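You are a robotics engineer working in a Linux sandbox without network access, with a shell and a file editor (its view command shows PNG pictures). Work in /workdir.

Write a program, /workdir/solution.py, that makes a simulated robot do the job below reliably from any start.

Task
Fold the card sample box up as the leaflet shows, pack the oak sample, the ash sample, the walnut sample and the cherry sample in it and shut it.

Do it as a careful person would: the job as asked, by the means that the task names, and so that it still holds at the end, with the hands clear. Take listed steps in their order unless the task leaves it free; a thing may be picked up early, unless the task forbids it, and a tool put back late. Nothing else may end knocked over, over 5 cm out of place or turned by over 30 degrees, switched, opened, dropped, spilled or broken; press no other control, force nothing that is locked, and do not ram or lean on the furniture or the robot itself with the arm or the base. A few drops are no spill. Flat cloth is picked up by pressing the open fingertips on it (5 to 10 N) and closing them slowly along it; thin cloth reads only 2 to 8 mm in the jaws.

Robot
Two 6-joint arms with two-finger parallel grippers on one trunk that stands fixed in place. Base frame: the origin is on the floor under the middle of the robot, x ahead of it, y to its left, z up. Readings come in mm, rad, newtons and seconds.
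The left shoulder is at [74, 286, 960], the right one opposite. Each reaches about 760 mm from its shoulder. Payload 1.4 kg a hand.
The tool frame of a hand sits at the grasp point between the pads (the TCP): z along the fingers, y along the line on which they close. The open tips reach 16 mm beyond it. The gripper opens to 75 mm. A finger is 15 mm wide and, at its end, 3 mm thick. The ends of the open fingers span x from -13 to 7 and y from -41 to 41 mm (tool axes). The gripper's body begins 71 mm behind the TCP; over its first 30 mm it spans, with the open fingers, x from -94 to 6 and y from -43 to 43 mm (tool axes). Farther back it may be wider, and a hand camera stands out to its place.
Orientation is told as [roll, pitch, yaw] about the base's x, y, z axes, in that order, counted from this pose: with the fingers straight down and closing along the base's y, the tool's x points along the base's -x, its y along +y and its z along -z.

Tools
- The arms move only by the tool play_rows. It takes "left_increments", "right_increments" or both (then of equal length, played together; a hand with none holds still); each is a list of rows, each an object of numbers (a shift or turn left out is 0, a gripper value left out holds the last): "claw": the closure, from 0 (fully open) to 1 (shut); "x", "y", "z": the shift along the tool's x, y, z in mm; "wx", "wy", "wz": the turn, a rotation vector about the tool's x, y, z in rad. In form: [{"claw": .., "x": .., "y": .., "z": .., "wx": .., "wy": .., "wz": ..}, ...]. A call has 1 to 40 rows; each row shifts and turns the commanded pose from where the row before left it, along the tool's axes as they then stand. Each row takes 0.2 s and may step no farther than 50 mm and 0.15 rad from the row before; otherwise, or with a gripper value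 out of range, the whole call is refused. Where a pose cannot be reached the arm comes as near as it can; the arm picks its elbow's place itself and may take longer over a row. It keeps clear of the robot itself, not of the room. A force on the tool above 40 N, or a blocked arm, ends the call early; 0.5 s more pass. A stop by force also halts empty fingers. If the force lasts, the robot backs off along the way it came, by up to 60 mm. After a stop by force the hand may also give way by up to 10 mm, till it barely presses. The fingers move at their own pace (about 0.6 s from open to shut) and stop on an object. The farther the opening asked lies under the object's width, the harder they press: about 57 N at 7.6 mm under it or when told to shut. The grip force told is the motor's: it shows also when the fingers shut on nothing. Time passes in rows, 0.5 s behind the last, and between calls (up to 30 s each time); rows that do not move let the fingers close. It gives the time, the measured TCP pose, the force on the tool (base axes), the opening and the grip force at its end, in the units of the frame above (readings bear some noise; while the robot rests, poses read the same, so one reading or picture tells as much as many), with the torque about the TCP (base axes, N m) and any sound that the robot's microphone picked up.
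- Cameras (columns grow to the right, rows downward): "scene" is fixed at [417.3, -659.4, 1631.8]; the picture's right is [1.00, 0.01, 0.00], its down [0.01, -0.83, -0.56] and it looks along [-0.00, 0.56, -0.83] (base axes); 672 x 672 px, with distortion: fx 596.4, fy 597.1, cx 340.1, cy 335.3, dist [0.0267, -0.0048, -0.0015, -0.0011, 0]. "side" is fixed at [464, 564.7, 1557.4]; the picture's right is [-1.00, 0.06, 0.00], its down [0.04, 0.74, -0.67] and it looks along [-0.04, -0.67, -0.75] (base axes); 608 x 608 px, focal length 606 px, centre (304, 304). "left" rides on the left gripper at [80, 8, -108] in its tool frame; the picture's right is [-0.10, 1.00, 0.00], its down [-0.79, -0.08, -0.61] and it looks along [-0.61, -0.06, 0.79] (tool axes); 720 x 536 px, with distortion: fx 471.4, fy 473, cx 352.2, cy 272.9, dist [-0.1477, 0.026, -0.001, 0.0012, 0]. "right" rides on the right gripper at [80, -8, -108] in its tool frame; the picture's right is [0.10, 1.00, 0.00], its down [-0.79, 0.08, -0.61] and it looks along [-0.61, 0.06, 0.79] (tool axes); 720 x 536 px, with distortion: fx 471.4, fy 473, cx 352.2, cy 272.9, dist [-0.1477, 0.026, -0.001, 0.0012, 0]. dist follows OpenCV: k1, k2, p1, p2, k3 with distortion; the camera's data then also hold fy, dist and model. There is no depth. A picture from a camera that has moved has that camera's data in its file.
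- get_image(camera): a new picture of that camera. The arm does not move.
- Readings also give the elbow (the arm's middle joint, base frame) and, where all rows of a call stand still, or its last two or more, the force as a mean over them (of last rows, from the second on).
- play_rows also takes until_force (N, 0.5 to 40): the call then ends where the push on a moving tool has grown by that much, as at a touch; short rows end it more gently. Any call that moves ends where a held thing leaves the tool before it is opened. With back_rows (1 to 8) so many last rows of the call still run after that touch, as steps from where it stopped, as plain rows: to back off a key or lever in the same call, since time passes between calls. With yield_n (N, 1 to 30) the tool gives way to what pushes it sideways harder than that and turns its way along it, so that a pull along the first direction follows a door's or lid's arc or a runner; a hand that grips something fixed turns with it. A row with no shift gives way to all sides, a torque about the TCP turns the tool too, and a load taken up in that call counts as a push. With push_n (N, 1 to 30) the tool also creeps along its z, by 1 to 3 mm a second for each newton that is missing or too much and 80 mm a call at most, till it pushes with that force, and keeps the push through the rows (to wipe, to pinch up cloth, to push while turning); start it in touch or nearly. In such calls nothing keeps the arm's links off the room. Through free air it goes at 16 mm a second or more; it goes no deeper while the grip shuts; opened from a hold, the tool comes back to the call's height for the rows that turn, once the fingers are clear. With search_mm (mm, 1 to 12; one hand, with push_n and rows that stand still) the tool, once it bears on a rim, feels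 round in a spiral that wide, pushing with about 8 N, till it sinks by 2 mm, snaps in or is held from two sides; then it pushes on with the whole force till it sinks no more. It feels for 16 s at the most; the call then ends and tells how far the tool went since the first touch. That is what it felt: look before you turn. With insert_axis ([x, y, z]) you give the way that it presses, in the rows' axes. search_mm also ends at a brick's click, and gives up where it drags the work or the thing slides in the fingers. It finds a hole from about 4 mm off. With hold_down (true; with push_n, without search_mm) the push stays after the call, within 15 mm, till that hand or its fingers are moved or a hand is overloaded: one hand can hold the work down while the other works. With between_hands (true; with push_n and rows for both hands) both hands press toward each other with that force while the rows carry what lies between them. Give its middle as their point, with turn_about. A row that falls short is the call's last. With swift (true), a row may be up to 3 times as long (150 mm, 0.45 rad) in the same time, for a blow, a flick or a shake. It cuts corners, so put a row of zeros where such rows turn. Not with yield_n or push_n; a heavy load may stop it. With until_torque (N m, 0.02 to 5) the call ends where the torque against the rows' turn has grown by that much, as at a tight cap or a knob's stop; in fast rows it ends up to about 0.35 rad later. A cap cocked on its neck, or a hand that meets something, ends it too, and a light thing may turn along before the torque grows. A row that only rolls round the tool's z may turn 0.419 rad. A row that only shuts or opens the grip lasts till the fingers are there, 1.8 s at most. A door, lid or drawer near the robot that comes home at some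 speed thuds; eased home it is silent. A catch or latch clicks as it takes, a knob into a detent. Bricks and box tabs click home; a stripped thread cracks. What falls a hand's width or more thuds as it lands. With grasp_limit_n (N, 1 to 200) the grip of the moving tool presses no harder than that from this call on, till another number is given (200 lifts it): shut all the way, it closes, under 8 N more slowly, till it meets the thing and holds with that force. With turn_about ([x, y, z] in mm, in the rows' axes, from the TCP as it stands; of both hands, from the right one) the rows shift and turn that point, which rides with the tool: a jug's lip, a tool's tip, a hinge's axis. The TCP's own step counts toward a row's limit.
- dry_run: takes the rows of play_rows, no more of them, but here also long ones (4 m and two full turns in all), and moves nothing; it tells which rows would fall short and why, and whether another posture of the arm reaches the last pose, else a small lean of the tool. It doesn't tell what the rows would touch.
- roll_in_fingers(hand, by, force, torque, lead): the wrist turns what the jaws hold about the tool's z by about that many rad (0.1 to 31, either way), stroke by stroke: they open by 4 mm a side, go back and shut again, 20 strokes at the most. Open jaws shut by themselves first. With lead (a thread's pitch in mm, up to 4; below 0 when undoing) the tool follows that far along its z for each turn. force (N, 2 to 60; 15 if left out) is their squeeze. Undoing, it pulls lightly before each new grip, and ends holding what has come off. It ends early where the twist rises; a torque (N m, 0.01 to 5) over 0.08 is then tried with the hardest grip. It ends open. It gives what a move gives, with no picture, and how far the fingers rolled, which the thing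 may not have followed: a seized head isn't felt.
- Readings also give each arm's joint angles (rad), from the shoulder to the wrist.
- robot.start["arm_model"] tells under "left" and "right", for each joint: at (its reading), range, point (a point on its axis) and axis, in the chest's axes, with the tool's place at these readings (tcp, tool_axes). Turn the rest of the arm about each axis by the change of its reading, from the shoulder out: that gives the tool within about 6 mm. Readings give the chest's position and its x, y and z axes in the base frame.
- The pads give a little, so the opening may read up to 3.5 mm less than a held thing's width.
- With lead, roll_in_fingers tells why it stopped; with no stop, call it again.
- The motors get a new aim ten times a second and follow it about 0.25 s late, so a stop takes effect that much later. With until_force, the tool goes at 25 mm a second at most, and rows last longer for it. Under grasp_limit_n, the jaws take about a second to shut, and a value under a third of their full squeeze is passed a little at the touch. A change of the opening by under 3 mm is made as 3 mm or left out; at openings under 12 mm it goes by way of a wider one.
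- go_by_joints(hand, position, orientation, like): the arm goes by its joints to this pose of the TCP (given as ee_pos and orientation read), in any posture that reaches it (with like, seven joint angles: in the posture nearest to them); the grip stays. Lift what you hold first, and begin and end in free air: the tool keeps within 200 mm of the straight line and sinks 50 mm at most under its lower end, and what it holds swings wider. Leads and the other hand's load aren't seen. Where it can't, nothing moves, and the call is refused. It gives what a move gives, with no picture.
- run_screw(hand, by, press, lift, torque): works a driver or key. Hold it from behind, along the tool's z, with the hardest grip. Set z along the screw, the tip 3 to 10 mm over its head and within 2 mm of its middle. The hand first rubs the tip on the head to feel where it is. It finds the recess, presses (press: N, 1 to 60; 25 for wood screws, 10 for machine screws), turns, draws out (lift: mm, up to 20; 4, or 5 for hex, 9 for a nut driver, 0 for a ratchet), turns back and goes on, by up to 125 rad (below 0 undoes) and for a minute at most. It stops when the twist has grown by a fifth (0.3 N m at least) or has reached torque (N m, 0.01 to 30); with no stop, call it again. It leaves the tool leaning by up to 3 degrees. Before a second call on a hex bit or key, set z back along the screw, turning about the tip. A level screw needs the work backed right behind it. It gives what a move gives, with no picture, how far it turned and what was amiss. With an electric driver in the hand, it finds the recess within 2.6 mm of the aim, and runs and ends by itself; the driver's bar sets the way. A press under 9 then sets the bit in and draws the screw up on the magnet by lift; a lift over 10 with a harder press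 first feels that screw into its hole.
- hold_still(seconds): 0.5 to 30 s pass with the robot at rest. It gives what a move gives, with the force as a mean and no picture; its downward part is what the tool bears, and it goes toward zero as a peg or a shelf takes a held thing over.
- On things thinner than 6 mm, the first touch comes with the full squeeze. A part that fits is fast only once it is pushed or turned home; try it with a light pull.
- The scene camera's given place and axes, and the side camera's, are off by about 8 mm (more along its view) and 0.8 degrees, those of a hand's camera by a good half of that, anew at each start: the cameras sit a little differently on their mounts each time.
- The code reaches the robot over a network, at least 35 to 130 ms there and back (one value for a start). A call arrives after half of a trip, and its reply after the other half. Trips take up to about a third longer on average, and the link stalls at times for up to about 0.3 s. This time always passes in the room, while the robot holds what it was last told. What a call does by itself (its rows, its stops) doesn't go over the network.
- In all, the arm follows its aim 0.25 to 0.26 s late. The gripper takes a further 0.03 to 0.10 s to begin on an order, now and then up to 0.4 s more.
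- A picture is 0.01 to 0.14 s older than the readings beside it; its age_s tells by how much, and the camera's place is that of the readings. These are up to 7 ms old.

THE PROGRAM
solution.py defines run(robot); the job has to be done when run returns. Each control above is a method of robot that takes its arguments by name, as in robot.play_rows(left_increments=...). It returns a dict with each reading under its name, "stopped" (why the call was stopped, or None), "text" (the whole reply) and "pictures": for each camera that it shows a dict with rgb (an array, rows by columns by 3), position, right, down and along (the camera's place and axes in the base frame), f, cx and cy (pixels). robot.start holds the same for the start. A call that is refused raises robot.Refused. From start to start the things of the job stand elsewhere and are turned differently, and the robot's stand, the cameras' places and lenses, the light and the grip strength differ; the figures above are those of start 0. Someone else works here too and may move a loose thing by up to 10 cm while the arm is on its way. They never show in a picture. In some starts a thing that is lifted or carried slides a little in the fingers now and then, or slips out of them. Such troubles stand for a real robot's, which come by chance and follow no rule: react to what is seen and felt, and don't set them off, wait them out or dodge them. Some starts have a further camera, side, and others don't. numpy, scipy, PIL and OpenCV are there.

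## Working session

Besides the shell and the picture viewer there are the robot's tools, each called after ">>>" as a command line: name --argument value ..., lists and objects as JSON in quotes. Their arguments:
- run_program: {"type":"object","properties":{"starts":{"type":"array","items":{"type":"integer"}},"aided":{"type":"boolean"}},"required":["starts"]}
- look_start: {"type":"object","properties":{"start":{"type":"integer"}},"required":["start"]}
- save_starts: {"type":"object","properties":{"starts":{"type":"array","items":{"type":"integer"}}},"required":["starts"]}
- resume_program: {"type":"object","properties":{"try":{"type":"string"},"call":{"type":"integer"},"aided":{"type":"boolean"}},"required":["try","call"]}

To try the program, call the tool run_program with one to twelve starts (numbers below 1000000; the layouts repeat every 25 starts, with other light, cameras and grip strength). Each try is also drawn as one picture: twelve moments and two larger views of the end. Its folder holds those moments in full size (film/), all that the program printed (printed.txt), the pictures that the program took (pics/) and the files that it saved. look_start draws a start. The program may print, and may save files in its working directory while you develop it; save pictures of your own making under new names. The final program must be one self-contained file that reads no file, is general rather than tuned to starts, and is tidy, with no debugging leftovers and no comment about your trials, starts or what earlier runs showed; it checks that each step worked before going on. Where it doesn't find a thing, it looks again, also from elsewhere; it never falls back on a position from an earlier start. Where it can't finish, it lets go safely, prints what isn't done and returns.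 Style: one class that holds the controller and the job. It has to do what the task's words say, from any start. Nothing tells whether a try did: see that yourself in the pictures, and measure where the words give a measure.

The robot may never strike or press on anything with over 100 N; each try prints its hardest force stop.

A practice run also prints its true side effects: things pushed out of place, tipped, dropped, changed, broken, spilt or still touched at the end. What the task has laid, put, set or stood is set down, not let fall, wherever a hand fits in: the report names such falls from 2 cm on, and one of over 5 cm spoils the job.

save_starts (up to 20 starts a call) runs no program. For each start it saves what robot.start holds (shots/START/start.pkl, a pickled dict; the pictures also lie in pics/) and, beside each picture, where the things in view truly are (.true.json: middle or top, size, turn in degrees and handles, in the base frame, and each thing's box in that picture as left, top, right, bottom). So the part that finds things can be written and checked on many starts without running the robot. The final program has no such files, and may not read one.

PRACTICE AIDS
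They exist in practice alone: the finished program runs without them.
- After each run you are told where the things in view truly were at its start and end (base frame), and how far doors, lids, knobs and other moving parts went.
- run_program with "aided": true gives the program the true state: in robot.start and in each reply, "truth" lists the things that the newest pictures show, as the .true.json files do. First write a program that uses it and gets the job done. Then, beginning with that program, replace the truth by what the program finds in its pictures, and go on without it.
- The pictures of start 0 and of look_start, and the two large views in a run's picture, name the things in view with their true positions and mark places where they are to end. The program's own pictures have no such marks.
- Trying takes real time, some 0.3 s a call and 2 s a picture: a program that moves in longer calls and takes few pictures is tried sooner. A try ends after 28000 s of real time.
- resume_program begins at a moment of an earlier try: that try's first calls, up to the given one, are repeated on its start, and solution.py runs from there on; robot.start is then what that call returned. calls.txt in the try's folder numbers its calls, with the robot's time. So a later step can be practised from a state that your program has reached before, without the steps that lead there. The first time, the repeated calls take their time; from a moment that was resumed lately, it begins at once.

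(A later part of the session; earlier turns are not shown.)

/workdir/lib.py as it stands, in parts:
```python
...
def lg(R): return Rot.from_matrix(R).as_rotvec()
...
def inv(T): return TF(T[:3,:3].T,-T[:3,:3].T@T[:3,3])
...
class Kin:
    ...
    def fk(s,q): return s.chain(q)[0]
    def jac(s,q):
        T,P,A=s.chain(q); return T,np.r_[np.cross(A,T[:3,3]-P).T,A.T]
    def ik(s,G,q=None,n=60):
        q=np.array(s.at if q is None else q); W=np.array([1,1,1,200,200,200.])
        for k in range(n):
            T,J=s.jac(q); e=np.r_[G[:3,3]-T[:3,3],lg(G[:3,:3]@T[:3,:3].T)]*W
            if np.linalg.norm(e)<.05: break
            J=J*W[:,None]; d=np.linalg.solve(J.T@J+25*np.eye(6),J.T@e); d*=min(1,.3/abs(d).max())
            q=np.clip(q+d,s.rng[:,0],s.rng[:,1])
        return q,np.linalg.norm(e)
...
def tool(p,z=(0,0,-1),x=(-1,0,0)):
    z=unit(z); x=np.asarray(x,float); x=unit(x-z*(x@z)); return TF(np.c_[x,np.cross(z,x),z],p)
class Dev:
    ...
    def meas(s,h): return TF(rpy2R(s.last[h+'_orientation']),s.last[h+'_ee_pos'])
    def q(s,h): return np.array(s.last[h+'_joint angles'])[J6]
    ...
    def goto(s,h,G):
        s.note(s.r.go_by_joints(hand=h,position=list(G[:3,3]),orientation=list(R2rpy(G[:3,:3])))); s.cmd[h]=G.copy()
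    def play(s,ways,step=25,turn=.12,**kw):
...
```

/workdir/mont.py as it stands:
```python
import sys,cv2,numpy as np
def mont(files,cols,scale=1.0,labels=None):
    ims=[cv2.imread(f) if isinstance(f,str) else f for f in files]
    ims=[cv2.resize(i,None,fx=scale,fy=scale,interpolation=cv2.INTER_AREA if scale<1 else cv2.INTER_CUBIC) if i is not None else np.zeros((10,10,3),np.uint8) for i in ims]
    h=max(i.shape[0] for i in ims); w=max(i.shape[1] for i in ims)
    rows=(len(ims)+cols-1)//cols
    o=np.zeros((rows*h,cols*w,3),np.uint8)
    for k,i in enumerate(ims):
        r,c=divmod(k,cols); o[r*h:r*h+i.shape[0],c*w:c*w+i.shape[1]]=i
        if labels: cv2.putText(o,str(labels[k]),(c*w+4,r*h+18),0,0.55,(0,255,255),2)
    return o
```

```bash
cd /workdir && cat model.py && cat last.py && cat geo0.py && ls runs | tail -5
```

```text
from lib import *
from scipy.spatial import ConvexHull
# box: name -> (parent, pivot(u,v), axis, polygon)
def _mir(P): return [(-u,v) for u,v in P]
def _sym(P): return P+_mir(P)[::-1]
PAN={'base':(None,None,None,_sym([(91.6,-76.6),(91.6,76.6)]))}
for s,n in((1,'r'),(-1,'l')):
    m=(lambda P:P) if s>0 else _mir
    PAN[n+'s']=('base',(91.6*s,0),(0,-s,0),m([(91.6,-73.2),(139.4,-73.2),(139.4,73.2),(91.6,73.2)]))
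    PAN[n+'fe']=(n+'s',(0,-73.2),(-1,0,0),m([(94.8,-73.2),(94.8,-133.1),(128,-133.1),(137.6,-112.5),(137.6,-73.2)]))
    PAN[n+'be']=(n+'s',(0,73.2),(1,0,0),m([(94.8,73.2),(137.6,73.2),(137.6,108.5),(128.3,129),(94.8,129)]))
PAN['fw']=('base',(0,-76.6),(-1,0,0),_sym([(91.5,-124.5),(91.5,-76.6)]))
PAN['wt']=('fw',(0,-124.5),(-1,0,0),_sym([(88.6,-131.4),(88.6,-124.5)]))
PAN['iw']=('wt',(0,-131.4),(-1,0,0),_sym([(85.7,-177.4),(88.6,-131.4)]))
PAN['bw']=('base',(0,76.6),(1,0,0),_sym([(91.5,76.6),(91.5,124.5)]))
PAN['l']=('bw',(0,124.5),(1,0,0),_sym([(87,124.5),(87,267.6)]))
PAN['lff']=('l',(0,267.6),(1,0,0),_sym([(82.5,267.6),(70.3,308.3)]))
for s,n in((1,'r'),(-1,'l')):
    m=(lambda P:P) if s>0 else _mir
    PAN[n+'lw']=('l',(87*s,0),(0,-s,0),m([(87,130),(101,135.6),(112,148),(120,161.5),(127,176),(127,246),(87,262)]))
def frames(ang):
    F={}
    for n,(par,pv,ax,poly) in PAN.items():
        F[n]=np.eye(4) if par is None else F[par]@about(np.array([*pv,1.5]),ax,np.radians(ang.get(n,0)))
    return F
def panels(B,ang):
    return {n:ap(B@F,[(u,v,z) for z in(0,3) for u,v in PAN[n][3]]) for n,F in frames(ang).items()}
def finger(gap):
    out=[]
    for s in(1,-1):
        lv=[(16,-5,0,2.5),(-10,-29,.6,7),(-34,-52,1.8,16.5),(-47,-70,2.5,22),(-53,-94,3,24),(-68,-94,3,24)]
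        for a,b in zip(lv,lv[1:]):
            out.append(np.array([(x,s*(gap/2+y),z) for z,x0,y0,y1 in(a,b) for x in(x0,6.5) for y in(y0,y1)]))
    return out
def boxpts(a,b): return np.array([(x,y,z) for x in(a[0],b[0]) for y in(a[1],b[1]) for z in(a[2],b[2])],float)
def cyl(a,b,r,n=10):
    a=np.array(a,float);b=np.array(b,float);d=unit(b-a);e=unit(np.cross(d,[.3,.5,.81]));f=np.cross(d,e)
    return np.array([p+r*(np.cos(t)*e+np.sin(t)*f) for p in(a,b) for t in np.arange(n)*2*np.pi/n])
def hand(h,gap):
    y=8 if h=='left' else -8
    return finger(gap)+[boxpts((-94,-43,-88),(6,43,-68)),cyl((-44,0,-88),(-44,0,-190),29),boxpts((-85,-15,-115),(-60,15,-88)),cyl((-20,0,-118),(85,y,-118),5),ap(TF(rv([0,-.657,0]),[89,y,-120]),boxpts((-12,-12,-12),(12,12,12)))]
def arm(K,q,h,gap):
    T,P,A=K.chain(q); out=[ap(T,p) for p in hand(h,gap)]
    o=A[4]*np.sign(A[4]@(P[4]-ap(T,[-44,0,-167])))
    d=unit(P[3]-P[2]); n=np.cross(A[2],d); n*=np.sign(n@(np.cross(A[2],unit(P[3]-P[2])))) ; up=np.cross(d,A[2]) if h=='left' or 1 else None
    f=rv(A[2]*np.arctan2(60,245))@d; e=P[2]+.45*(P[3]-245*f-P[2])
    out+=[cyl(P[4]-o*5,P[4]+o*63,31),cyl(P[4]+o*12,P[4]+o*12+(P[3]-P[4]+o*40.5),24),cyl(P[3]-A[3]*36,P[3]+A[3]*36,33),cyl(e,P[3],32),np.r_[cyl(P[2]-A[2]*42,P[2]+A[2]*42,36),cyl(e+f*20-A[2]*42,e+f*20+A[2]*42,30)],cyl(P[1],P[2],33)]
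    return out
def gjk(A,B):
    """distance between two convex hulls (0 if they overlap)"""
    from scipy.optimize import nnls
    D=(A[:,None]-B[None]).reshape(-1,3); w,_=nnls(np.r_[D.T,np.full((1,len(D)),1e3)],np.array([0,0,0,1e3])); return np.linalg.norm(D.T@w/w.sum())
def dist(As,Bs,cap=60):
    best=(cap,None,None); cb=[(b.mean(0),np.linalg.norm(b-b.mean(0),axis=1).max()) for b in Bs]
    for i,a in enumerate(As):
        c=a.mean(0); r=np.linalg.norm(a-c,axis=1).max()
        for j,b in enumerate(Bs):
            if np.linalg.norm(c-cb[j][0])-r-cb[j][1]<best[0]:
                x=gjk(a,b)
                if x<best[0]: best=(x,i,j)
    return best
def draw(groups,eye,at,size=500,scale=1.1,up=(0,0,1),label=''):
    d=unit(np.array(at,float)-eye); r=unit(np.cross(d,up)); dn=np.cross(d,r); R=np.array([r,dn,d])
    im=np.full((size,size,3),235,np.uint8); zb=np.full((size,size),1e9)
    for hulls,col in groups:
        for H in hulls:
            Q=(H-at)@R.T*scale+[size/2,size/2,0]; ch=ConvexHull(Q)
            for s,e in zip(ch.simplices,ch.equations):
                if e[2]>-1e-3: continue
                t=Q[s]; x0,y0=np.maximum(t[:,:2].min(0).astype(int),0); x1,y1=np.minimum(t[:,:2].max(0).astype(int)+2,size)
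                if x1<=x0 or y1<=y0: continue
                m=np.zeros((y1-y0,x1-x0),np.uint8); cv2.fillConvexPoly(m,np.round((t[:,:2]-[x0,y0])*8).astype(np.int32),1,shift=3)
                Y,X=np.mgrid[y0:y1,x0:x1]; z=np.clip(-(e[0]*X+e[1]*Y+e[3])/e[2],t[:,2].min(),t[:,2].max()); m=(m>0)&(z<zb[y0:y1,x0:x1])
                zb[y0:y1,x0:x1][m]=z[m]; im[y0:y1,x0:x1][m]=np.array(col)*(.35+.65*abs(e[:3]@unit([.35,.5,.8])))
    cv2.putText(im,label,(4,16),0,.5,(0,0,0),1); return im
ST=pickle.load(open('/workdir/shots/1/start.pkl','rb')); KIN={h:Kin(ST,h) for h in('left','right')}
def solve(h,G):
    best=None
    for q0 in [KIN[h].at,[.4,.9,1.2,1,1.57,0],[.4,.7,2,0,1,-1],[.4,.7,2,0,2,1]]:
        q,e=KIN[h].ik(G,q0)
        if best is None or e<best[1]: best=(q,e)
        if e<.1: break
    return best
def scene(B,ang,hands,label='',views=None,size=440,scale=1.0):
    """hands: {h:(G true pose in world, gap)}"""
    A={};o=label
    for h,(G,gap) in hands.items():
        q,e=solve(h,G); A[h]=arm(KIN[h],q,h,gap); m=np.minimum(q-KIN[h].rng[:,0],KIN[h].rng[:,1]-q)
        o+=' | %s e%.0f lim j%d %.2f low %.0f'%(h[0],e,m.argmin()+1,m.min(),min(a[:,2].min() for a in A[h][1:5]+A[h][6:])-740)
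    if len(A)==2: o+=' | arms %.0f (%s,%s)'%dist(A['left'],A['right'],99)
    Pn=panels(B,ang)
    for h in A:
        o+=' | '+h[0]+':'+','.join('%s%.0f'%(n,x) for n,p in Pn.items() for x in [dist(A[h][:15],[p],8)[0]] if x<8)
    print(o)
    if views:
        g=[(list(Pn.values()),(100,170,215))]+[(A[h],(200,120,100) if h=='left' else (110,190,110)) for h in A]
        at=B[:3,3]+[0,0,70]
        return [draw(g,at+np.array(v,float),at,size,scale,label=label) for v in views]
    return []
import glob,os,sys
from mont import *
def lastrun(): return sorted(glob.glob('/workdir/runs/*'),key=os.path.getmtime)[-1]
if __name__=='__main__':
    cam=sys.argv[1]; cols=int(sys.argv[2]); sc=float(sys.argv[3])
    f=[x for x in sorted(glob.glob(lastrun()+'/pics/*.png')) if any(c in os.path.basename(x) for c in cam.split(',')) and not os.path.basename(x).startswith('000')]
    if len(sys.argv)>4: f=eval('f['+sys.argv[4]+']')
    cv2.imwrite('/workdir/v/a.png',mont(f,cols,sc,[os.path.basename(x)[:-4] for x in f]))
import json,numpy as np,pickle,cv2
from collections import defaultdict
def truth(i):
    T={}
    for c in ['scene','side','left','right']:
        try:
            for t in json.load(open(f'shots/{i}/pics/000_{c}.true.json'))['things']: T[t['name']]=t
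        except Exception as e: pass
    return T
def boxframe(T):
    b=T['card sample box']; c=np.array(b['centre'])
    a=np.radians(b['yaw'])
    if 'card sample box lid' in T and 'card sample box inner wall' in T:
        d=np.array(T['card sample box lid']['centre'])-np.array(T['card sample box inner wall']['centre'])
        a=np.arctan2(d[1],d[0])-np.pi/2
    return c,a
def proj(p,P):
    P=np.asarray(P,float); d=P-p['position']
    R=np.array([p['right'],p['down'],p['along']]); q=d@R.T
    x=q[...,0]/q[...,2]; y=q[...,1]/q[...,2]
    k=p.get('dist')
    if k is not None:
        k1,k2,p1,p2,k3=k; r2=x*x+y*y; f=1+k1*r2+k2*r2*r2+k3*r2**3
        x,y=x*f+2*p1*x*y+p2*(r2+2*x*x), y*f+p1*(r2+2*y*y)+2*p2*x*y
    return np.stack([p['f']*x+p['cx'],p.get('fy',p['f'])*y+p['cy']],-1)
if __name__=='__main__':
    D=defaultdict(list)
    for i in range(25):
        T=truth(i); c,a=boxframe(T)
        R=np.array([[np.cos(a),np.sin(a),0],[-np.sin(a),np.cos(a),0],[0,0,1]])
        for n,t in T.items():
            if n.startswith('card'):
                for k in ['centre','pivot','top']:
                    if k in t: D[n,k].append(R@(np.array(t[k])-c))
                if 'handles' in t: D[n,'h'].append(R@(np.array(t['handles'][0])-c))
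                if 'axis' in t: D[n,'axis'].append(R@np.array(t['axis'])); D[n,'so'].append(t['shut_open']+[t['now']])
    for k,v in sorted(D.items()): print(k,len(v),np.round(np.mean(v,0),1),np.round(np.std(v,0),1))
010_start1
011_start1
012_start1
013_start1
014_start12
```

View /workdir/start0/pics/000_scene.png

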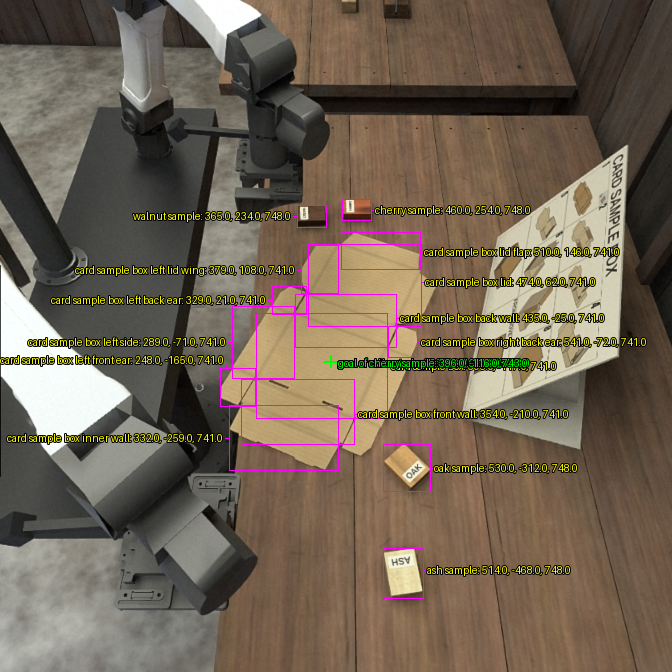

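```bash
cd /workdir && cat shots/0/pics/000_scene.true.json | head -c 6000; ls runs/014_start12 runs/014_start12/film; cat runs/014_start12/printed.txt; cat runs/014_start12/calls.txt; cat cal2.py fit1.py
```

```text
{"time_s": 0.0, "things": [{"name": "card sample box", "centre": [395.0, -117.0, 741.0], "size": [183.0, 153.0, 3.0], "yaw": -24.0, "tilt": 0, "foot_top_z": [740.0, 743.0], "box": [256, 313, 387, 418]}, {"name": "oak sample", "centre": [530.0, -312.0, 748.0], "size": [44.0, 58.0, 17.0], "yaw": 42.0, "tilt": 0, "foot_top_z": [740.0, 757.0], "box": [383, 444, 430, 491]}, {"name": "card sample box inside", "top": [396.0, -116.0, 743.0], "size": [156.0, 116.0], "yaw": -24.0}, {"name": "ash sample", "centre": [514.0, -468.0, 748.0], "size": [44.0, 58.0, 17.0], "yaw": -172.0, "tilt": 0, "foot_top_z": [740.0, 757.0], "box": [383, 548, 423, 598]}, {"name": "walnut sample", "centre": [365.0, 234.0, 748.0], "size": [44.0, 58.0, 17.0], "yaw": -86.0, "tilt": 0, "foot_top_z": [740.0, 757.0], "box": [297, 205, 326, 227]}, {"name": "cherry sample", "centre": [460.0, 254.0, 748.0], "size": [44.0, 58.0, 17.0], "yaw": -89.0, "tilt": 0, "foot_top_z": [740.0, 757.0], "box": [342, 199, 371, 220]}, {"name": "card sample box left back ear", "centre": [329.0, 21.0, 741.0], "handles": [[347.0, 36.0, 741.0]], "moves": "turns", "axis": [0.92, -0.4, 0.0], "pivot": [318.0, -3.0, 741.0], "now": 0.0, "shut_open": [90.0, 0.0], "box": [272, 286, 306, 314]}, {"name": "card sample box left lid wing", "centre": [379.0, 108.0, 741.0], "handles": [[371.0, 123.0, 741.0]], "moves": "turns", "axis": [0.4, 0.92, 0.0], "pivot": [394.0, 97.0, 741.0], "now": 0.0, "shut_open": [90.0, 0.0], "box": [301, 245, 338, 293]}, {"name": "card sample box left side", "centre": [289.0, -71.0, 741.0], "moves": "turns",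 "axis": [0.4, 0.92, 0.0], "pivot": [311.0, -80.0, 741.0], "now": 0.0, "shut_open": [90.0, 0.0], "box": [232, 306, 294, 378]}, {"name": "card sample box back wall", "centre": [435.0, -25.0, 741.0], "moves": "turns", "axis": [0.92, -0.4, 0.0], "pivot": [426.0, -47.0, 741.0], "now": -0.0, "shut_open": [90.0, 0.0], "box": [295, 294, 396, 347]}, {"name": "card sample box lid", "centre": [474.0, 62.0, 741.0], "moves": "turns", "axis": [0.92, -0.4, 0.0], "pivot": [445.0, -3.0, 741.0], "now": 0.0, "shut_open": [90.0, 0.0], "box": [308, 244, 421, 326]}, {"name": "card sample box left front ear", "centre": [248.0, -165.0, 741.0], "handles": [[248.0, -189.0, 741.0]], "moves": "turns", "axis": [-0.92, 0.4, 0.0], "pivot": [259.0, -137.0, 741.0], "now": -0.0, "shut_open": [90.0, 0.0], "box": [220, 368, 255, 406]}, {"name": "card sample box lid flap", "centre": [510.0, 146.0, 741.0], "handles": [[515.0, 157.0, 741.0]], "moves": "turns", "axis": [0.92, -0.4, 0.0], "pivot": [503.0, 128.0, 741.0], "now": 0.0, "shut_open": [90.0, 0.0], "box": [341, 232, 420, 269]}, {"name": "card sample box front wall", "centre": [354.0, -210.0, 741.0], "moves": "turns", "axis": [-0.92, 0.4, 0.0], "pivot": [364.0, -187.0, 741.0], "now": -0.0, "shut_open": [90.0, 0.0], "box": [241, 379, 354, 444]}, {"name": "card sample box inner wall", "centre": [332.0, -259.0, 741.0], "handles": [[326.0, -274.0, 741.0]], "moves": "turns", "axis": [-0.92, 0.4, 0.0], "pivot": [342.0, -238.0, 741.0], "now": 0.0, "shut_open": [90.0, 0.0], "box": [229, 405, 338, 470]}, {"name": "card sample box right back ear", "centre": [541.0, -72.0, 741.0], "handles": [[545.0, -52.0, 741.0]], "moves": "turns", "axis": [0.92, -0.4, 0.0], "pivot": [531.0, -97.0, 741.0], "now": 0.0, "shut_open": [90.0, 0.0], "box": [388, 326, 417, 357]}]}runs/014_start12:
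calls.txt
film
film.png
log.pkl
pics
printed.txt
solution.py

runs/014_start12/film:
00_0s.png
01_0s.png
02_2s.png
03_2s.png
04_2s.png
05_10s.png
06_10s.png
07_17s.png
08_17s.png
09_17s.png
10_20s.png
11_20s.png
press | r [ 2.7 40.   2.7] F[ 0 -1  9] | box [ 445 -132  741] 14 0  
turned | r [ 1.8 13.4  4. ] F[-1 -4  7] | box [418 -76 741] 25 0  
up | r [-5.5 40.2 50.2] F[-1 -1 -2] | box [417 -76 742] 25 0  
hold | r [0.6 6.6 2.1] F[-10  -7  24] | box [431 -66 741] 26 0  
UNREACH left [564.9  -7.1 855.7] 95.55934044410463 [ 0.5  1.3  0.4  1.4  1.4 -0.6]
UNREACH left [560.3  -9.2 775.7] 94.62251337928956 [ 0.6  1.3  0.5  1.3  1.4 -0.6]
UNREACH left [557.6 -10.4 747.7] 99.09370617736428 [ 0.6  1.6  0.   1.5  1.4 -0.6]
SHORT ['left hand out of reach, approached as far as the arm can: row 11 (row 11: joint 4 at its end (1 is at the shoulder); short by 11.0 mm and 0.035 rad)']
Traceback (most recent call last):
  File "solution.py", line 16, in run
    d.play({L:[(P(160,100),1),P(155,20),P(152,-8)]}); d.play({L:[P(115,-8)]},step=8); d.state('edge',[L]); d.pic('scene')
    ~~~~~~^^^^^^^^^^^^^^^^^^^^^^^^^^^^^^^^^^^^^^^^^^
  File "/workdir/lib.py", line 90, in play
    if short: print('SHORT',short); s.save(); raise RuntimeError('short')
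                                              ^^^^^^^^^^^^^^^^^^^^^^^^^^^
RuntimeError: short
1 1.3 s go_by_joints
2 2.3 s go_by_joints
3 2.5 s get_image
4 3.8 s go_by_joints
5 5.6 s play_rows
6 10.4 s play_rows
7 11.8 s play_rows
8 16.8 s play_rows
9 19.8 s play_rows
from lib import *
from scipy.optimize import least_squares
np.set_printoptions(precision=2)
out=pickle.load(open('v/cal.pkl','rb')); X={}
for i,(st,D) in out.items():
  for h in ['left','right']:
    K=Kin(st,h); d=[x for x in D if x[0]==h and x[6]>110]
    def err(x):
        E=[]
        for (hh,q,Tm,C,Ct,cov,n) in d:
            e=inv(trueT(K,x,q)@inv(K.fk(q))@C@TF(rv(x[9:12]),x[6:9]))@Ct; E.append(np.r_[e[:3,3],lg(e[:3,:3])])
        return np.array(E)
    Ls=[np.linalg.cholesky(np.linalg.inv(x[5]+np.diag([.3]*3+[.002]*3)**2)).T for x in d]
    f=lambda x:np.r_[np.concatenate([L@e for L,e in zip(Ls,err(x))]),x[:6]/.04,x[6:9]/4,x[9:12]/.01,x[12:18]/.01,x[18:24]/.02,x[24:27]/10,x[27:30]/.01]
    s=least_squares(f,np.zeros(30),loss='soft_l1'); x=s.x; E=err(x); X[i,h]=x
    b=TF(rv(x[27:30]),x[24:27])
    print(i,h,'cost %.0f'%s.cost,'dq',np.degrees(x[:6]),'cam',x[6:9],np.degrees(x[9:12]),'k',np.degrees(x[12:18]),'base',ap(b,K.pt[0])-K.pt[0],np.degrees(x[27:30]),'rms',E[:,:3].std(0),np.degrees(E[:,3:].std(0)))
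    print(inv(d[0][2])@d[0][3])
pickle.dump(X,open('v/calx.pkl','wb'))
from lib import *
import geo0,sys
from mont import mont
H=[(0,-177.4),(32,-177.4),(34,-180.3),(66,-180.3),(68,-177.4),(85.7,-177.4),(88.6,-131.4),(88.6,-124.5),(91.5,-124.5),(91.5,-75),(94.8,-75),(94.8,-133.1),(128,-133.1),(137.6,-112.5),(137.6,-74),(139.4,-73),(139.4,73),(137.6,74),(137.6,108.5),(128.3,129),(94.8,129),(94.8,75),(91.5,75),(91.5,124.5),(87,124.5),(87,130),(101,135.6),(112,148),(120,161.5),(127,176),(127,246),(87,262),(87,267.6),(82.5,267.6),(70.3,308.3),(0,308.3)]
from fit0 import segs
S=segs(H); S=S[~np.isin(S[:,4],[8,10,20,22,25])]
def fit(p,B,C,rngs=[70,50,35,24,16,10,6,4,3,2,2]):
    P=ap(B,np.c_[S[:,:2],np.full(len(S),3.)]); N=np.c_[S[:,2:4],np.zeros(len(S))]@B[:3,:3].T
    im=p['rgb'].astype(np.float32); g=cv2.GaussianBlur(im[...,1],(0,0),0.7)
    dark=cv2.dilate((((im[...,0]-im[...,2])<18)&(im[...,1]<75)).astype(np.uint8),np.ones((5,5)))
    dark=cv2.morphologyEx(dark,cv2.MORPH_OPEN,np.ones((17,17)))
    x=np.zeros(6); W=np.array([1/12]*3+[1/.05]*3)
    cp=lambda x:C@TF(rv(x[3:]),x[:3])
    for rng in rngs:
        q=cp(x); uv=proj(p,q,P); T=np.c_[-N[:,1],N[:,0],N[:,2]]
        t=proj(p,q,P+T)-uv; n=np.c_[t[:,1],-t[:,0]]; n/=np.linalg.norm(n,axis=1)[:,None]+1e-9
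        sc=((proj(p,q,P+N)-uv)*n).sum(1); n*=np.sign(sc)[:,None]; sc=abs(sc)+1e-9
        st=max(.25,rng/40); s=np.arange(-rng,rng+.01,st); pts=uv[:,None]+s[None,:,None]*n[:,None]
        v=map_coordinates(g,[pts[...,1],pts[...,0]],order=1,mode='nearest')
        dk=map_coordinates(dark,[pts[...,1],pts[...,0]],order=0,cval=1)
        d=-np.gradient(cv2.GaussianBlur(v,(0,0),sigmaX=1.5,sigmaY=.01),axis=1)/st*(dk==0); k=d.argmax(1); m=d.max(1); off=s[k]
        ok=(m>6)&(k>0)&(k<len(s)-1)&(uv>3).all(1)&(uv<np.array(g.shape[::-1])-3).all(1)&((P-q[:3,3])@q[:3,2]>.6*np.linalg.norm(P-q[:3,3],axis=1))
        J=np.stack([((proj(p,cp(x+e*np.eye(6)[j]),P)-uv)*n).sum(1)/e for j,e in enumerate([.1]*3+[1e-4]*3)],1)
        dx=np.zeros(6); pw=np.diag(W**2)*(rng/2)**2
        for it in range(8):
            r=off-J@dx; w=ok/(1+(r/(rng/(1+it*.6)))**2)**2
            A=(J.T*w)@J+pw; dx=np.linalg.solve(A,(J.T*w)@off-pw@x)
        x=x+dx
    good=ok&(abs(r)<1)
    return cp(x),good,np.linalg.inv(A),proj(p,cp(x),P),np.where(ok,r/sc,np.nan)
if __name__=='__main__':
  out={};RR=[]
  for i in [1,12]:
    st,log=pickle.load(open(f'runs/004_start{i}/log.pkl','rb'))
    c,a=geo0.boxframe(geo0.truth(i)); B=TF(rv([0,0,a]),[c[0],c[1],740]); ims=[];D=[]
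    for r in log[1:]:
        if 'left_ee_pos' in r: last=r
        for h,p in r['pictures'].items():
            if h=='scene': continue
            C=camT(p); Ct,good,cov,uv,res=fit(p,B,C); Tm=TF(rpy2R(last[h+'_orientation']),last[h+'_ee_pos'])
            Tt=Ct@inv(C)@Tm
            D.append((h,np.array(last[h+'_joint angles'])[J6],Tm,C,Ct,cov,good.sum()));
            if good.sum()>120: RR.append(res)
            if i==1 and h=='left': print(h,good.sum(),Tt[:3,3]-Tm[:3,3],np.degrees(lg(Tm[:3,:3].T@Tt[:3,:3])),np.sqrt(np.diag(cov))[:3],last.get(h+'_mean force',''),last[h+'_ft_force'])
            im=p['rgb'][...,::-1].copy()
            for u,g in zip(uv,good): cv2.circle(im,tuple(np.clip(u,-1e4,1e4).astype(int)),2,(0,255,0) if g else (0,0,255),-1)
            ims.append(im)
    out[i]=(st,D)
  pickle.dump(out,open('v/cal.pkl','wb'))
  m=np.nanmedian(RR,0)
  print([(H[k],round(np.nanmedian(m[S[:,4]==k]),2)) for k in np.unique(S[:,4]).astype(int)])
  cv2.imwrite('v/a.png',mont(ims[:72:6],4,.5))
```

```bash
cd /workdir && cat > solution.py <<'EOF'
import sys; sys.path.insert(0,'/workdir')
from lib import *
def run(robot):
    d=Dev(robot); L,R='left','right'; out=[]
    d.goto(L,tool([330,250,860])); d.goto(R,tool([330,-250,860]))
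    def step(Q,**kw):
        for h in Q:
            pass
        G={h:d.kin[h].fk(Q[h])@E[h] for h in Q}
        r=d.play({h:[G[h]] for h in Q},**kw)
        out.append({h:(Q[h].copy(),d.q(h),G[h],d.meas(h),r[h+'_ft_force'],r[h+'_moment']) for h in Q})
    for rep in range(2):
        E={h:inv(d.kin[h].fk(d.q(h)))@d.meas(h) for h in(L,R)}
        q0={h:d.kin[h].ik(d.cmd[h]@inv(E[h]),d.q(h))[0] for h in E}
        seq=list(np.arange(0,.081,.01))+list(np.arange(.07,-.081,-.01))+list(np.arange(-.07,.001,.01))+[.08,0,-.08,0]
        for a in seq: step({h:q0[h]+a*np.array([1,1,1,1,1,1]) for h in E})
        rng=np.random.default_rng(rep)
        for k in range(15): step({h:q0[h]+rng.uniform(-.08,.08,6) for h in E})
        if rep==0: d.play({L:[tool([480,150,850],[.3,0,-1],[-1,-1,0])],R:[tool([480,-150,850],[.3,0,-1],[-1,1,0])]})
    pickle.dump((d.st,out),open('id.pkl','wb'))
    print(d.kin[L].rng.T,d.kin[R].rng.T)
EOF
```

```text
(no output)
```

>>> run_program --starts '[12,1]' --aided true

```text
start 12: the program ran to its end; ended at 102 s after 107 calls; force stops 0; side effects: none; picture: runs/015_start12/film.png
truly, at the start (base frame, mm): card sample box middle [445.0, -132.0, 741.0], turned 14.0 degrees; oak sample middle [467.0, -399.0, 748.0], turned -169.0 degrees; card sample box inside top [445.0, -130.0, 743.0], turned 14.0 degrees; ash sample middle [367.0, -400.0, 748.0], turned 130.0 degrees; walnut sample middle [411.0, 349.0, 748.0], turned 45.0 degrees; cherry sample middle [485.0, 234.0, 748.0], turned 20.0 degrees; card sample box left side middle [333.0, -160.0, 741.0], turned to 0.0 degrees (shut 90.0, open 0.0); card sample box left front ear middle [358.0, -259.0, 741.0], turned to -0.0 degrees (shut 90.0, open 0.0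); card sample box front wall middle [470.0, -229.0, 741.0], turned to -0.0 degrees (shut 90.0, open 0.0); card sample box left lid wing middle [294.0, 36.0, 741.0], turned to 0.0 degrees (shut 90.0, open 0.0); card sample box left back ear middle [308.0, -63.0, 741.0], turned to 0.0 degrees (shut 90.0, open 0.0); card sample box wall top middle [477.0, -256.0, 741.0], turned to -0.0 degrees (shut 90.0, open 0.0); card sample box inner wall middle [483.0, -282.0, 741.0], turned to 0.0 degrees (shut 90.0, open 0.0); card sample box lid middle [397.0, 59.0, 741.0], turned to 0.0 degrees (shut 90.0, open 0.0); card sample box back wall middle [420.0, -34.0, 741.0], turned to -0.0 degrees (shut 90.0, open 0.0); card sample box lid flap middle [374.0, 147.0, 741.0], turned to 0.0 degrees (shut 90.0, open 0.0)
truly, at the end (base frame, mm): card sample box middle [445.0, -132.0, 741.0], turned 14.0 degrees; oak sample middle [467.0, -399.0, 748.0], turned -169.0 degrees; card sample box inside top [445.0, -130.0, 743.0], turned 14.0 degrees; ash sample middle [367.0, -400.0, 748.0], turned 130.0 degrees; walnut sample middle [411.0, 349.0, 748.0], turned 45.0 degrees; cherry sample middle [485.0, 234.0, 748.0], turned 20.0 degrees; card sample box right lid wing middle [498.0, 87.0, 741.0], turned to 0.0 degrees (shut 90.0, open 0.0); card sample box lid flap middle [374.0, 147.0, 741.0], turned to 0.0 degrees (shut 90.0, open 0.0); card sample box right side middle [557.0, -103.0, 741.0], turned to 0.0 degrees (shut 90.0, open 0.0); card sample box front wall middle [470.0, -229.0, 741.0], turned to -0.0 degrees (shut 90.0, open 0.0); card sample box right front ear middle [582.0, -202.0, 741.0], turned to -0.0 degrees (shut 90.0, open 0.0); card sample box lid middle [397.0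, 59.0, 741.0], turned to 0.0 degrees (shut 90.0, open 0.0); card sample box wall top middle [477.0, -256.0, 741.0], turned to -0.0 degrees (shut 90.0, open 0.0); card sample box inner wall middle [483.0, -282.0, 741.0], turned to 0.0 degrees (shut 90.0, open 0.0); card sample box back wall middle [420.0, -34.0, 741.0], turned to -0.0 degrees (shut 90.0, open 0.0); card sample box right back ear middle [532.0, -6.0, 741.0], turned to 0.0 degrees (shut 90.0, open 0.0)
truly, parts that move: card sample box left side turns from 90 (shut) to 0 (open) degrees: 0 at the start, 0 to 0 on the way, 0 at the end; card sample box left front ear turns from 90 (shut) to 0 (open) degrees: -0 at the start, -0 to -0 on the way, -0 at the end; card sample box front wall turns from 90 (shut) to 0 (open) degrees: -0 at the start, -0 to -0 on the way, -0 at the end; card sample box left lid wing turns from 90 (shut) to 0 (open) degrees: 0 at the start, 0 to 0 on the way, 0 at the end; card sample box left back ear turns from 90 (shut) to 0 (open) degrees: 0 at the start, 0 to 0 on the way, 0 at the end; card sample box wall top turns from 90 (shut) to 0 (open) degrees: -0 at the start, -0 to -0 on the way, -0 at the end; card sample box inner wall turns from 90 (shut) to 0 (open) degrees: 0 at the start, 0 to 0 on the way, 0 at the end; card sample box lid turns from 90 (shut) to 0 (open) degrees: 0 at the start, 0 to 0 on the way, 0 at the end
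[[-2.6 -1.5  0.  -1.5  0.  -2.1]
 [ 3.   2.1  3.1  1.5  3.1  2.1]] [[-2.6 -1.5  0.  -1.5  0.  -2.1]
 [ 3.   2.1  3.1  1.5  3.1  2.1]]

start 1: the program ran to its end; ended at 105 s after 107 calls; force stops 0; side effects: none; picture: runs/015_start1/film.png
truly, at the start (base frame, mm): card sample box middle [467.0, 1.0, 741.0], turned -1.0 degrees; oak sample middle [578.0, -382.0, 748.0], turned 118.0 degrees; card sample box inside top [467.0, 3.0, 743.0], turned -1.0 degrees; ash sample middle [425.0, -283.0, 748.0], turned -22.0 degrees; walnut sample middle [309.0, 160.0, 748.0], turned -68.0 degrees; cherry sample middle [510.0, 429.0, 748.0], turned 1.0 degrees; card sample box left back ear middle [352.0, 102.0, 741.0], turned to 0.0 degrees (shut 90.0, open 0.0); card sample box left side middle [351.0, 2.0, 741.0], turned to 0.0 degrees (shut 90.0, open 0.0); card sample box left lid wing middle [363.0, 201.0, 741.0], turned to 0.0 degrees (shut 90.0, open 0.0); card sample box back wall middle [467.0, 102.0, 741.0], turned to -0.0 degrees (shut 90.0, open 0.0); card sample box left front ear middle [350.0, -101.0, 741.0], turned to -0.0 degrees (shut 90.0, open 0.0); card sample box lid middle [468.0, 197.0, 741.0], turned to 0.0 degrees (shut 90.0, open 0.0); card sample box wall top middle [465.0, -127.0, 741.0], turned to -0.0 degrees (shut 90.0, open 0.0); card sample box inner wall middle [465.0, -154.0, 741.0], turned to 0.0 degrees (shut 90.0, open 0.0); card sample box front wall middle [466.0, -100.0, 741.0], turned to -0.0 degrees (shut 90.0, open 0.0); card sample box lid flap middle [469.0, 288.0, 741.0], turned to 0.0 degrees (shut 90.0, open 0.0)
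truly, at the end (base frame, mm): card sample box middle [467.0, 1.0, 741.0], turned -1.0 degrees; oak sample middle [578.0, -382.0, 748.0], turned 118.0 degrees; card sample box inside top [467.0, 3.0, 743.0], turned -1.0 degrees; ash sample middle [425.0, -283.0, 748.0], turned -22.0 degrees; walnut sample middle [309.0, 160.0, 748.0], turned -68.0 degrees; cherry sample middle [510.0, 429.0, 748.0], turned 1.0 degrees; card sample box lid middle [468.0, 197.0, 741.0], turned to 0.0 degrees (shut 90.0, open 0.0); card sample box back wall middle [467.0, 102.0, 741.0], turned to -0.0 degrees (shut 90.0, open 0.0); card sample box left lid wing middle [363.0, 201.0, 741.0], turned to 0.0 degrees (shut 90.0, open 0.0); card sample box right lid wing middle [574.0, 199.0, 741.0], turned to 0.0 degrees (shut 90.0, open 0.0); card sample box lid flap middle [469.0, 288.0, 741.0], turned to 0.0 degrees (shut 90.0, open 0.0); card sample box inner wall middle [465.0, -154.0, 741.0], turned to 0.0 degrees (shut 90.0, open 0.0); card sample box wall top middle [465.0, -127.0, 741.0], turned to -0.0 degrees (shut 90.0, open 0.0); card sample box front wall middle [466.0, -100.0, 741.0], turned to -0.0 degrees (shut 90.0, open 0.0); card sample box left back ear middle [352.0, 102.0, 741.0], turned to 0.0 degrees (shut 90.0, open 0.0); card sample box right back ear middle [583.0, 100.0, 741.0], turned to 0.0 degrees (shut 90.0, open 0.0)
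truly, parts that move: card sample box left back ear turns from 90 (shut) to 0 (open) degrees: 0 at the start, 0 to 0 on the way, 0 at the end; card sample box left side turns from 90 (shut) to 0 (open) degrees: 0 at the start, 0 to 0 on the way, 0 at the end; card sample box left lid wing turns from 90 (shut) to 0 (open) degrees: 0 at the start, 0 to 0 on the way, 0 at the end; card sample box back wall turns from 90 (shut) to 0 (open) degrees: -0 at the start, -0 to -0 on the way, -0 at the end; card sample box left front ear turns from 90 (shut) to 0 (open) degrees: -0 at the start, -0 to -0 on the way, -0 at the end; card sample box lid turns from 90 (shut) to 0 (open) degrees: 0 at the start, 0 to 0 on the way, 0 at the end; card sample box wall top turns from 90 (shut) to 0 (open) degrees: -0 at the start, -0 to -0 on the way, -0 at the end; card sample box inner wall turns from 90 (shut) to 0 (open) degrees: 0 at the start, 0 to 0 on the way, 0 at the end
[[-2.6 -1.5  0.  -1.5  0.  -2.1]
 [ 3.   2.1  3.1  1.5  3.1  2.1]] [[-2.6 -1.5  0.  -1.5  0.  -2.1]
 [ 3.   2.1  3.1  1.5  3.1  2.1]]
```

```bash
cd /workdir && python3 -c "import matplotlib; print(matplotlib.__version__)"; cat > id1.py <<'EOF'
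from lib import *
np.set_printoptions(precision=2)
def plot(series,size=260,label=''):
    im=np.full((size,size,3),255,np.uint8)
    allp=np.concatenate([s for s,c,l in series]); lo=allp.min(0); hi=allp.max(0); sc=(size-30)/(hi-lo+1e-9)
    f=lambda p:(int(15+(p[0]-lo[0])*sc[0]),int(size-15-(p[1]-lo[1])*sc[1]))
    cv2.line(im,f([lo[0],0]),f([hi[0],0]),(200,200,200)); cv2.line(im,f([0,lo[1]]),f([0,hi[1]]),(200,200,200))
    for s,c,l in series:
        for k,p in enumerate(s):
            cv2.circle(im,f(p),2,c,-1)
            if l and k: cv2.line(im,f(s[k-1]),f(p),c,1,cv2.LINE_AA)
    cv2.putText(im,label+' %.3g..%.3g'%(lo[1],hi[1]),(2,12),0,.4,(0,0,0)); return im
if __name__=='__main__':
  rows=[]
  for s in(12,1):
    st,out=pickle.load(open(f'runs/015_start{s}/id.pkl','rb'))
    for h in['left','right']:
        K=Kin(st,h); Q=np.array([o[h][0] for o in out]); q=np.array([o[h][1] for o in out]); e=(Q-q)*1000
        tau=np.array([K.jac(o[h][1])[1].T@np.r_[np.array(o[h][4])/1000,o[h][5]] for o in out])
        print(s,h,'kp',[round(np.polyfit(e[:,j]/1000,tau[:,j],1)[0],1) for j in range(6)],'res',np.array([np.std(tau[:,j]-np.polyval(np.polyfit(e[:,j],tau[:,j],1),e[:,j])) for j in range(6)]),'off',np.array([np.polyfit(e[:,j],tau[:,j],1)[1] for j in range(6)]))
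        D=np.array([np.r_[(inv(K.fk(o[h][1]))@o[h][3])[:3,3],np.degrees(lg((inv(K.fk(o[h][1]))@o[h][3])[:3,:3]))] for o in out]); print('  fk err',D.mean(0),D.std(0))
        if h=='right' or s==1: rows.append(np.hstack([plot([(np.c_[Q[:37,j]-Q[0,j],e[:37,j]],(255,0,0),1),(np.c_[Q[52:89,j]-Q[52,j],e[52:89,j]],(0,0,255),1)],200,label=f'{s}{h[0]} j{j+1}') for j in range(6)]))
  cv2.imwrite('v/a.png',np.vstack(rows))
EOF
python3 id1.py
```

```text
12 left kp [np.float64(-27.9), np.float64(-26.7), np.float64(-61.0), np.float64(2.8), np.float64(-2.5), np.float64(-6.8)] res [0.24 0.52 0.98 0.71 0.12 0.1 ] off [ 0.04  0.09 -0.18 -0.01  0.    0.  ]
  fk err [-0.15  0.06  0.01 -0.   -0.01 -0.02] [0.3  0.28 0.24 0.06 0.05 0.05]
12 right kp [np.float64(-28.9), np.float64(-34.1), np.float64(-62.9), np.float64(-5.6), np.float64(1.7), np.float64(-6.2)] res [0.24 0.48 0.89 0.65 0.12 0.09] off [ 0.04  0.04  0.07  0.08 -0.02 -0.01]
  fk err [-0.05  0.26  0.04 -0.01  0.   -0.02] [0.31 0.29 0.23 0.06 0.06 0.06]
1 left kp [np.float64(-27.1), np.float64(-24.1), np.float64(-57.4), np.float64(1.1), np.float64(-0.7), np.float64(-8.1)] res [0.2  0.53 0.91 0.68 0.11 0.1 ] off [ 0.03  0.1  -0.01  0.03  0.01  0.  ]
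  fk err [ 0.11  0.2  -0.04 -0.   -0.01 -0.02] [0.3  0.29 0.25 0.06 0.06 0.07]
1 right kp [np.float64(-31.5), np.float64(-24.3), np.float64(-62.0), np.float64(-13.3), np.float64(0.1), np.float64(-4.9)] res [0.24 0.45 0.87 0.64 0.11 0.09] off [-0.05  0.11  0.12  0.05  0.   -0.01]
  fk err [ 0.16  0.04  0.02 -0.01 -0.   -0.03] [0.32 0.26 0.26 0.06 0.06 0.06]Traceback (most recent call last):
  File "<string>", line 1, in <module>
    import matplotlib; print(matplotlib.__version__)
    ^^^^^^^^^^^^^^^^^
ModuleNotFoundError: No module named 'matplotlib'
```

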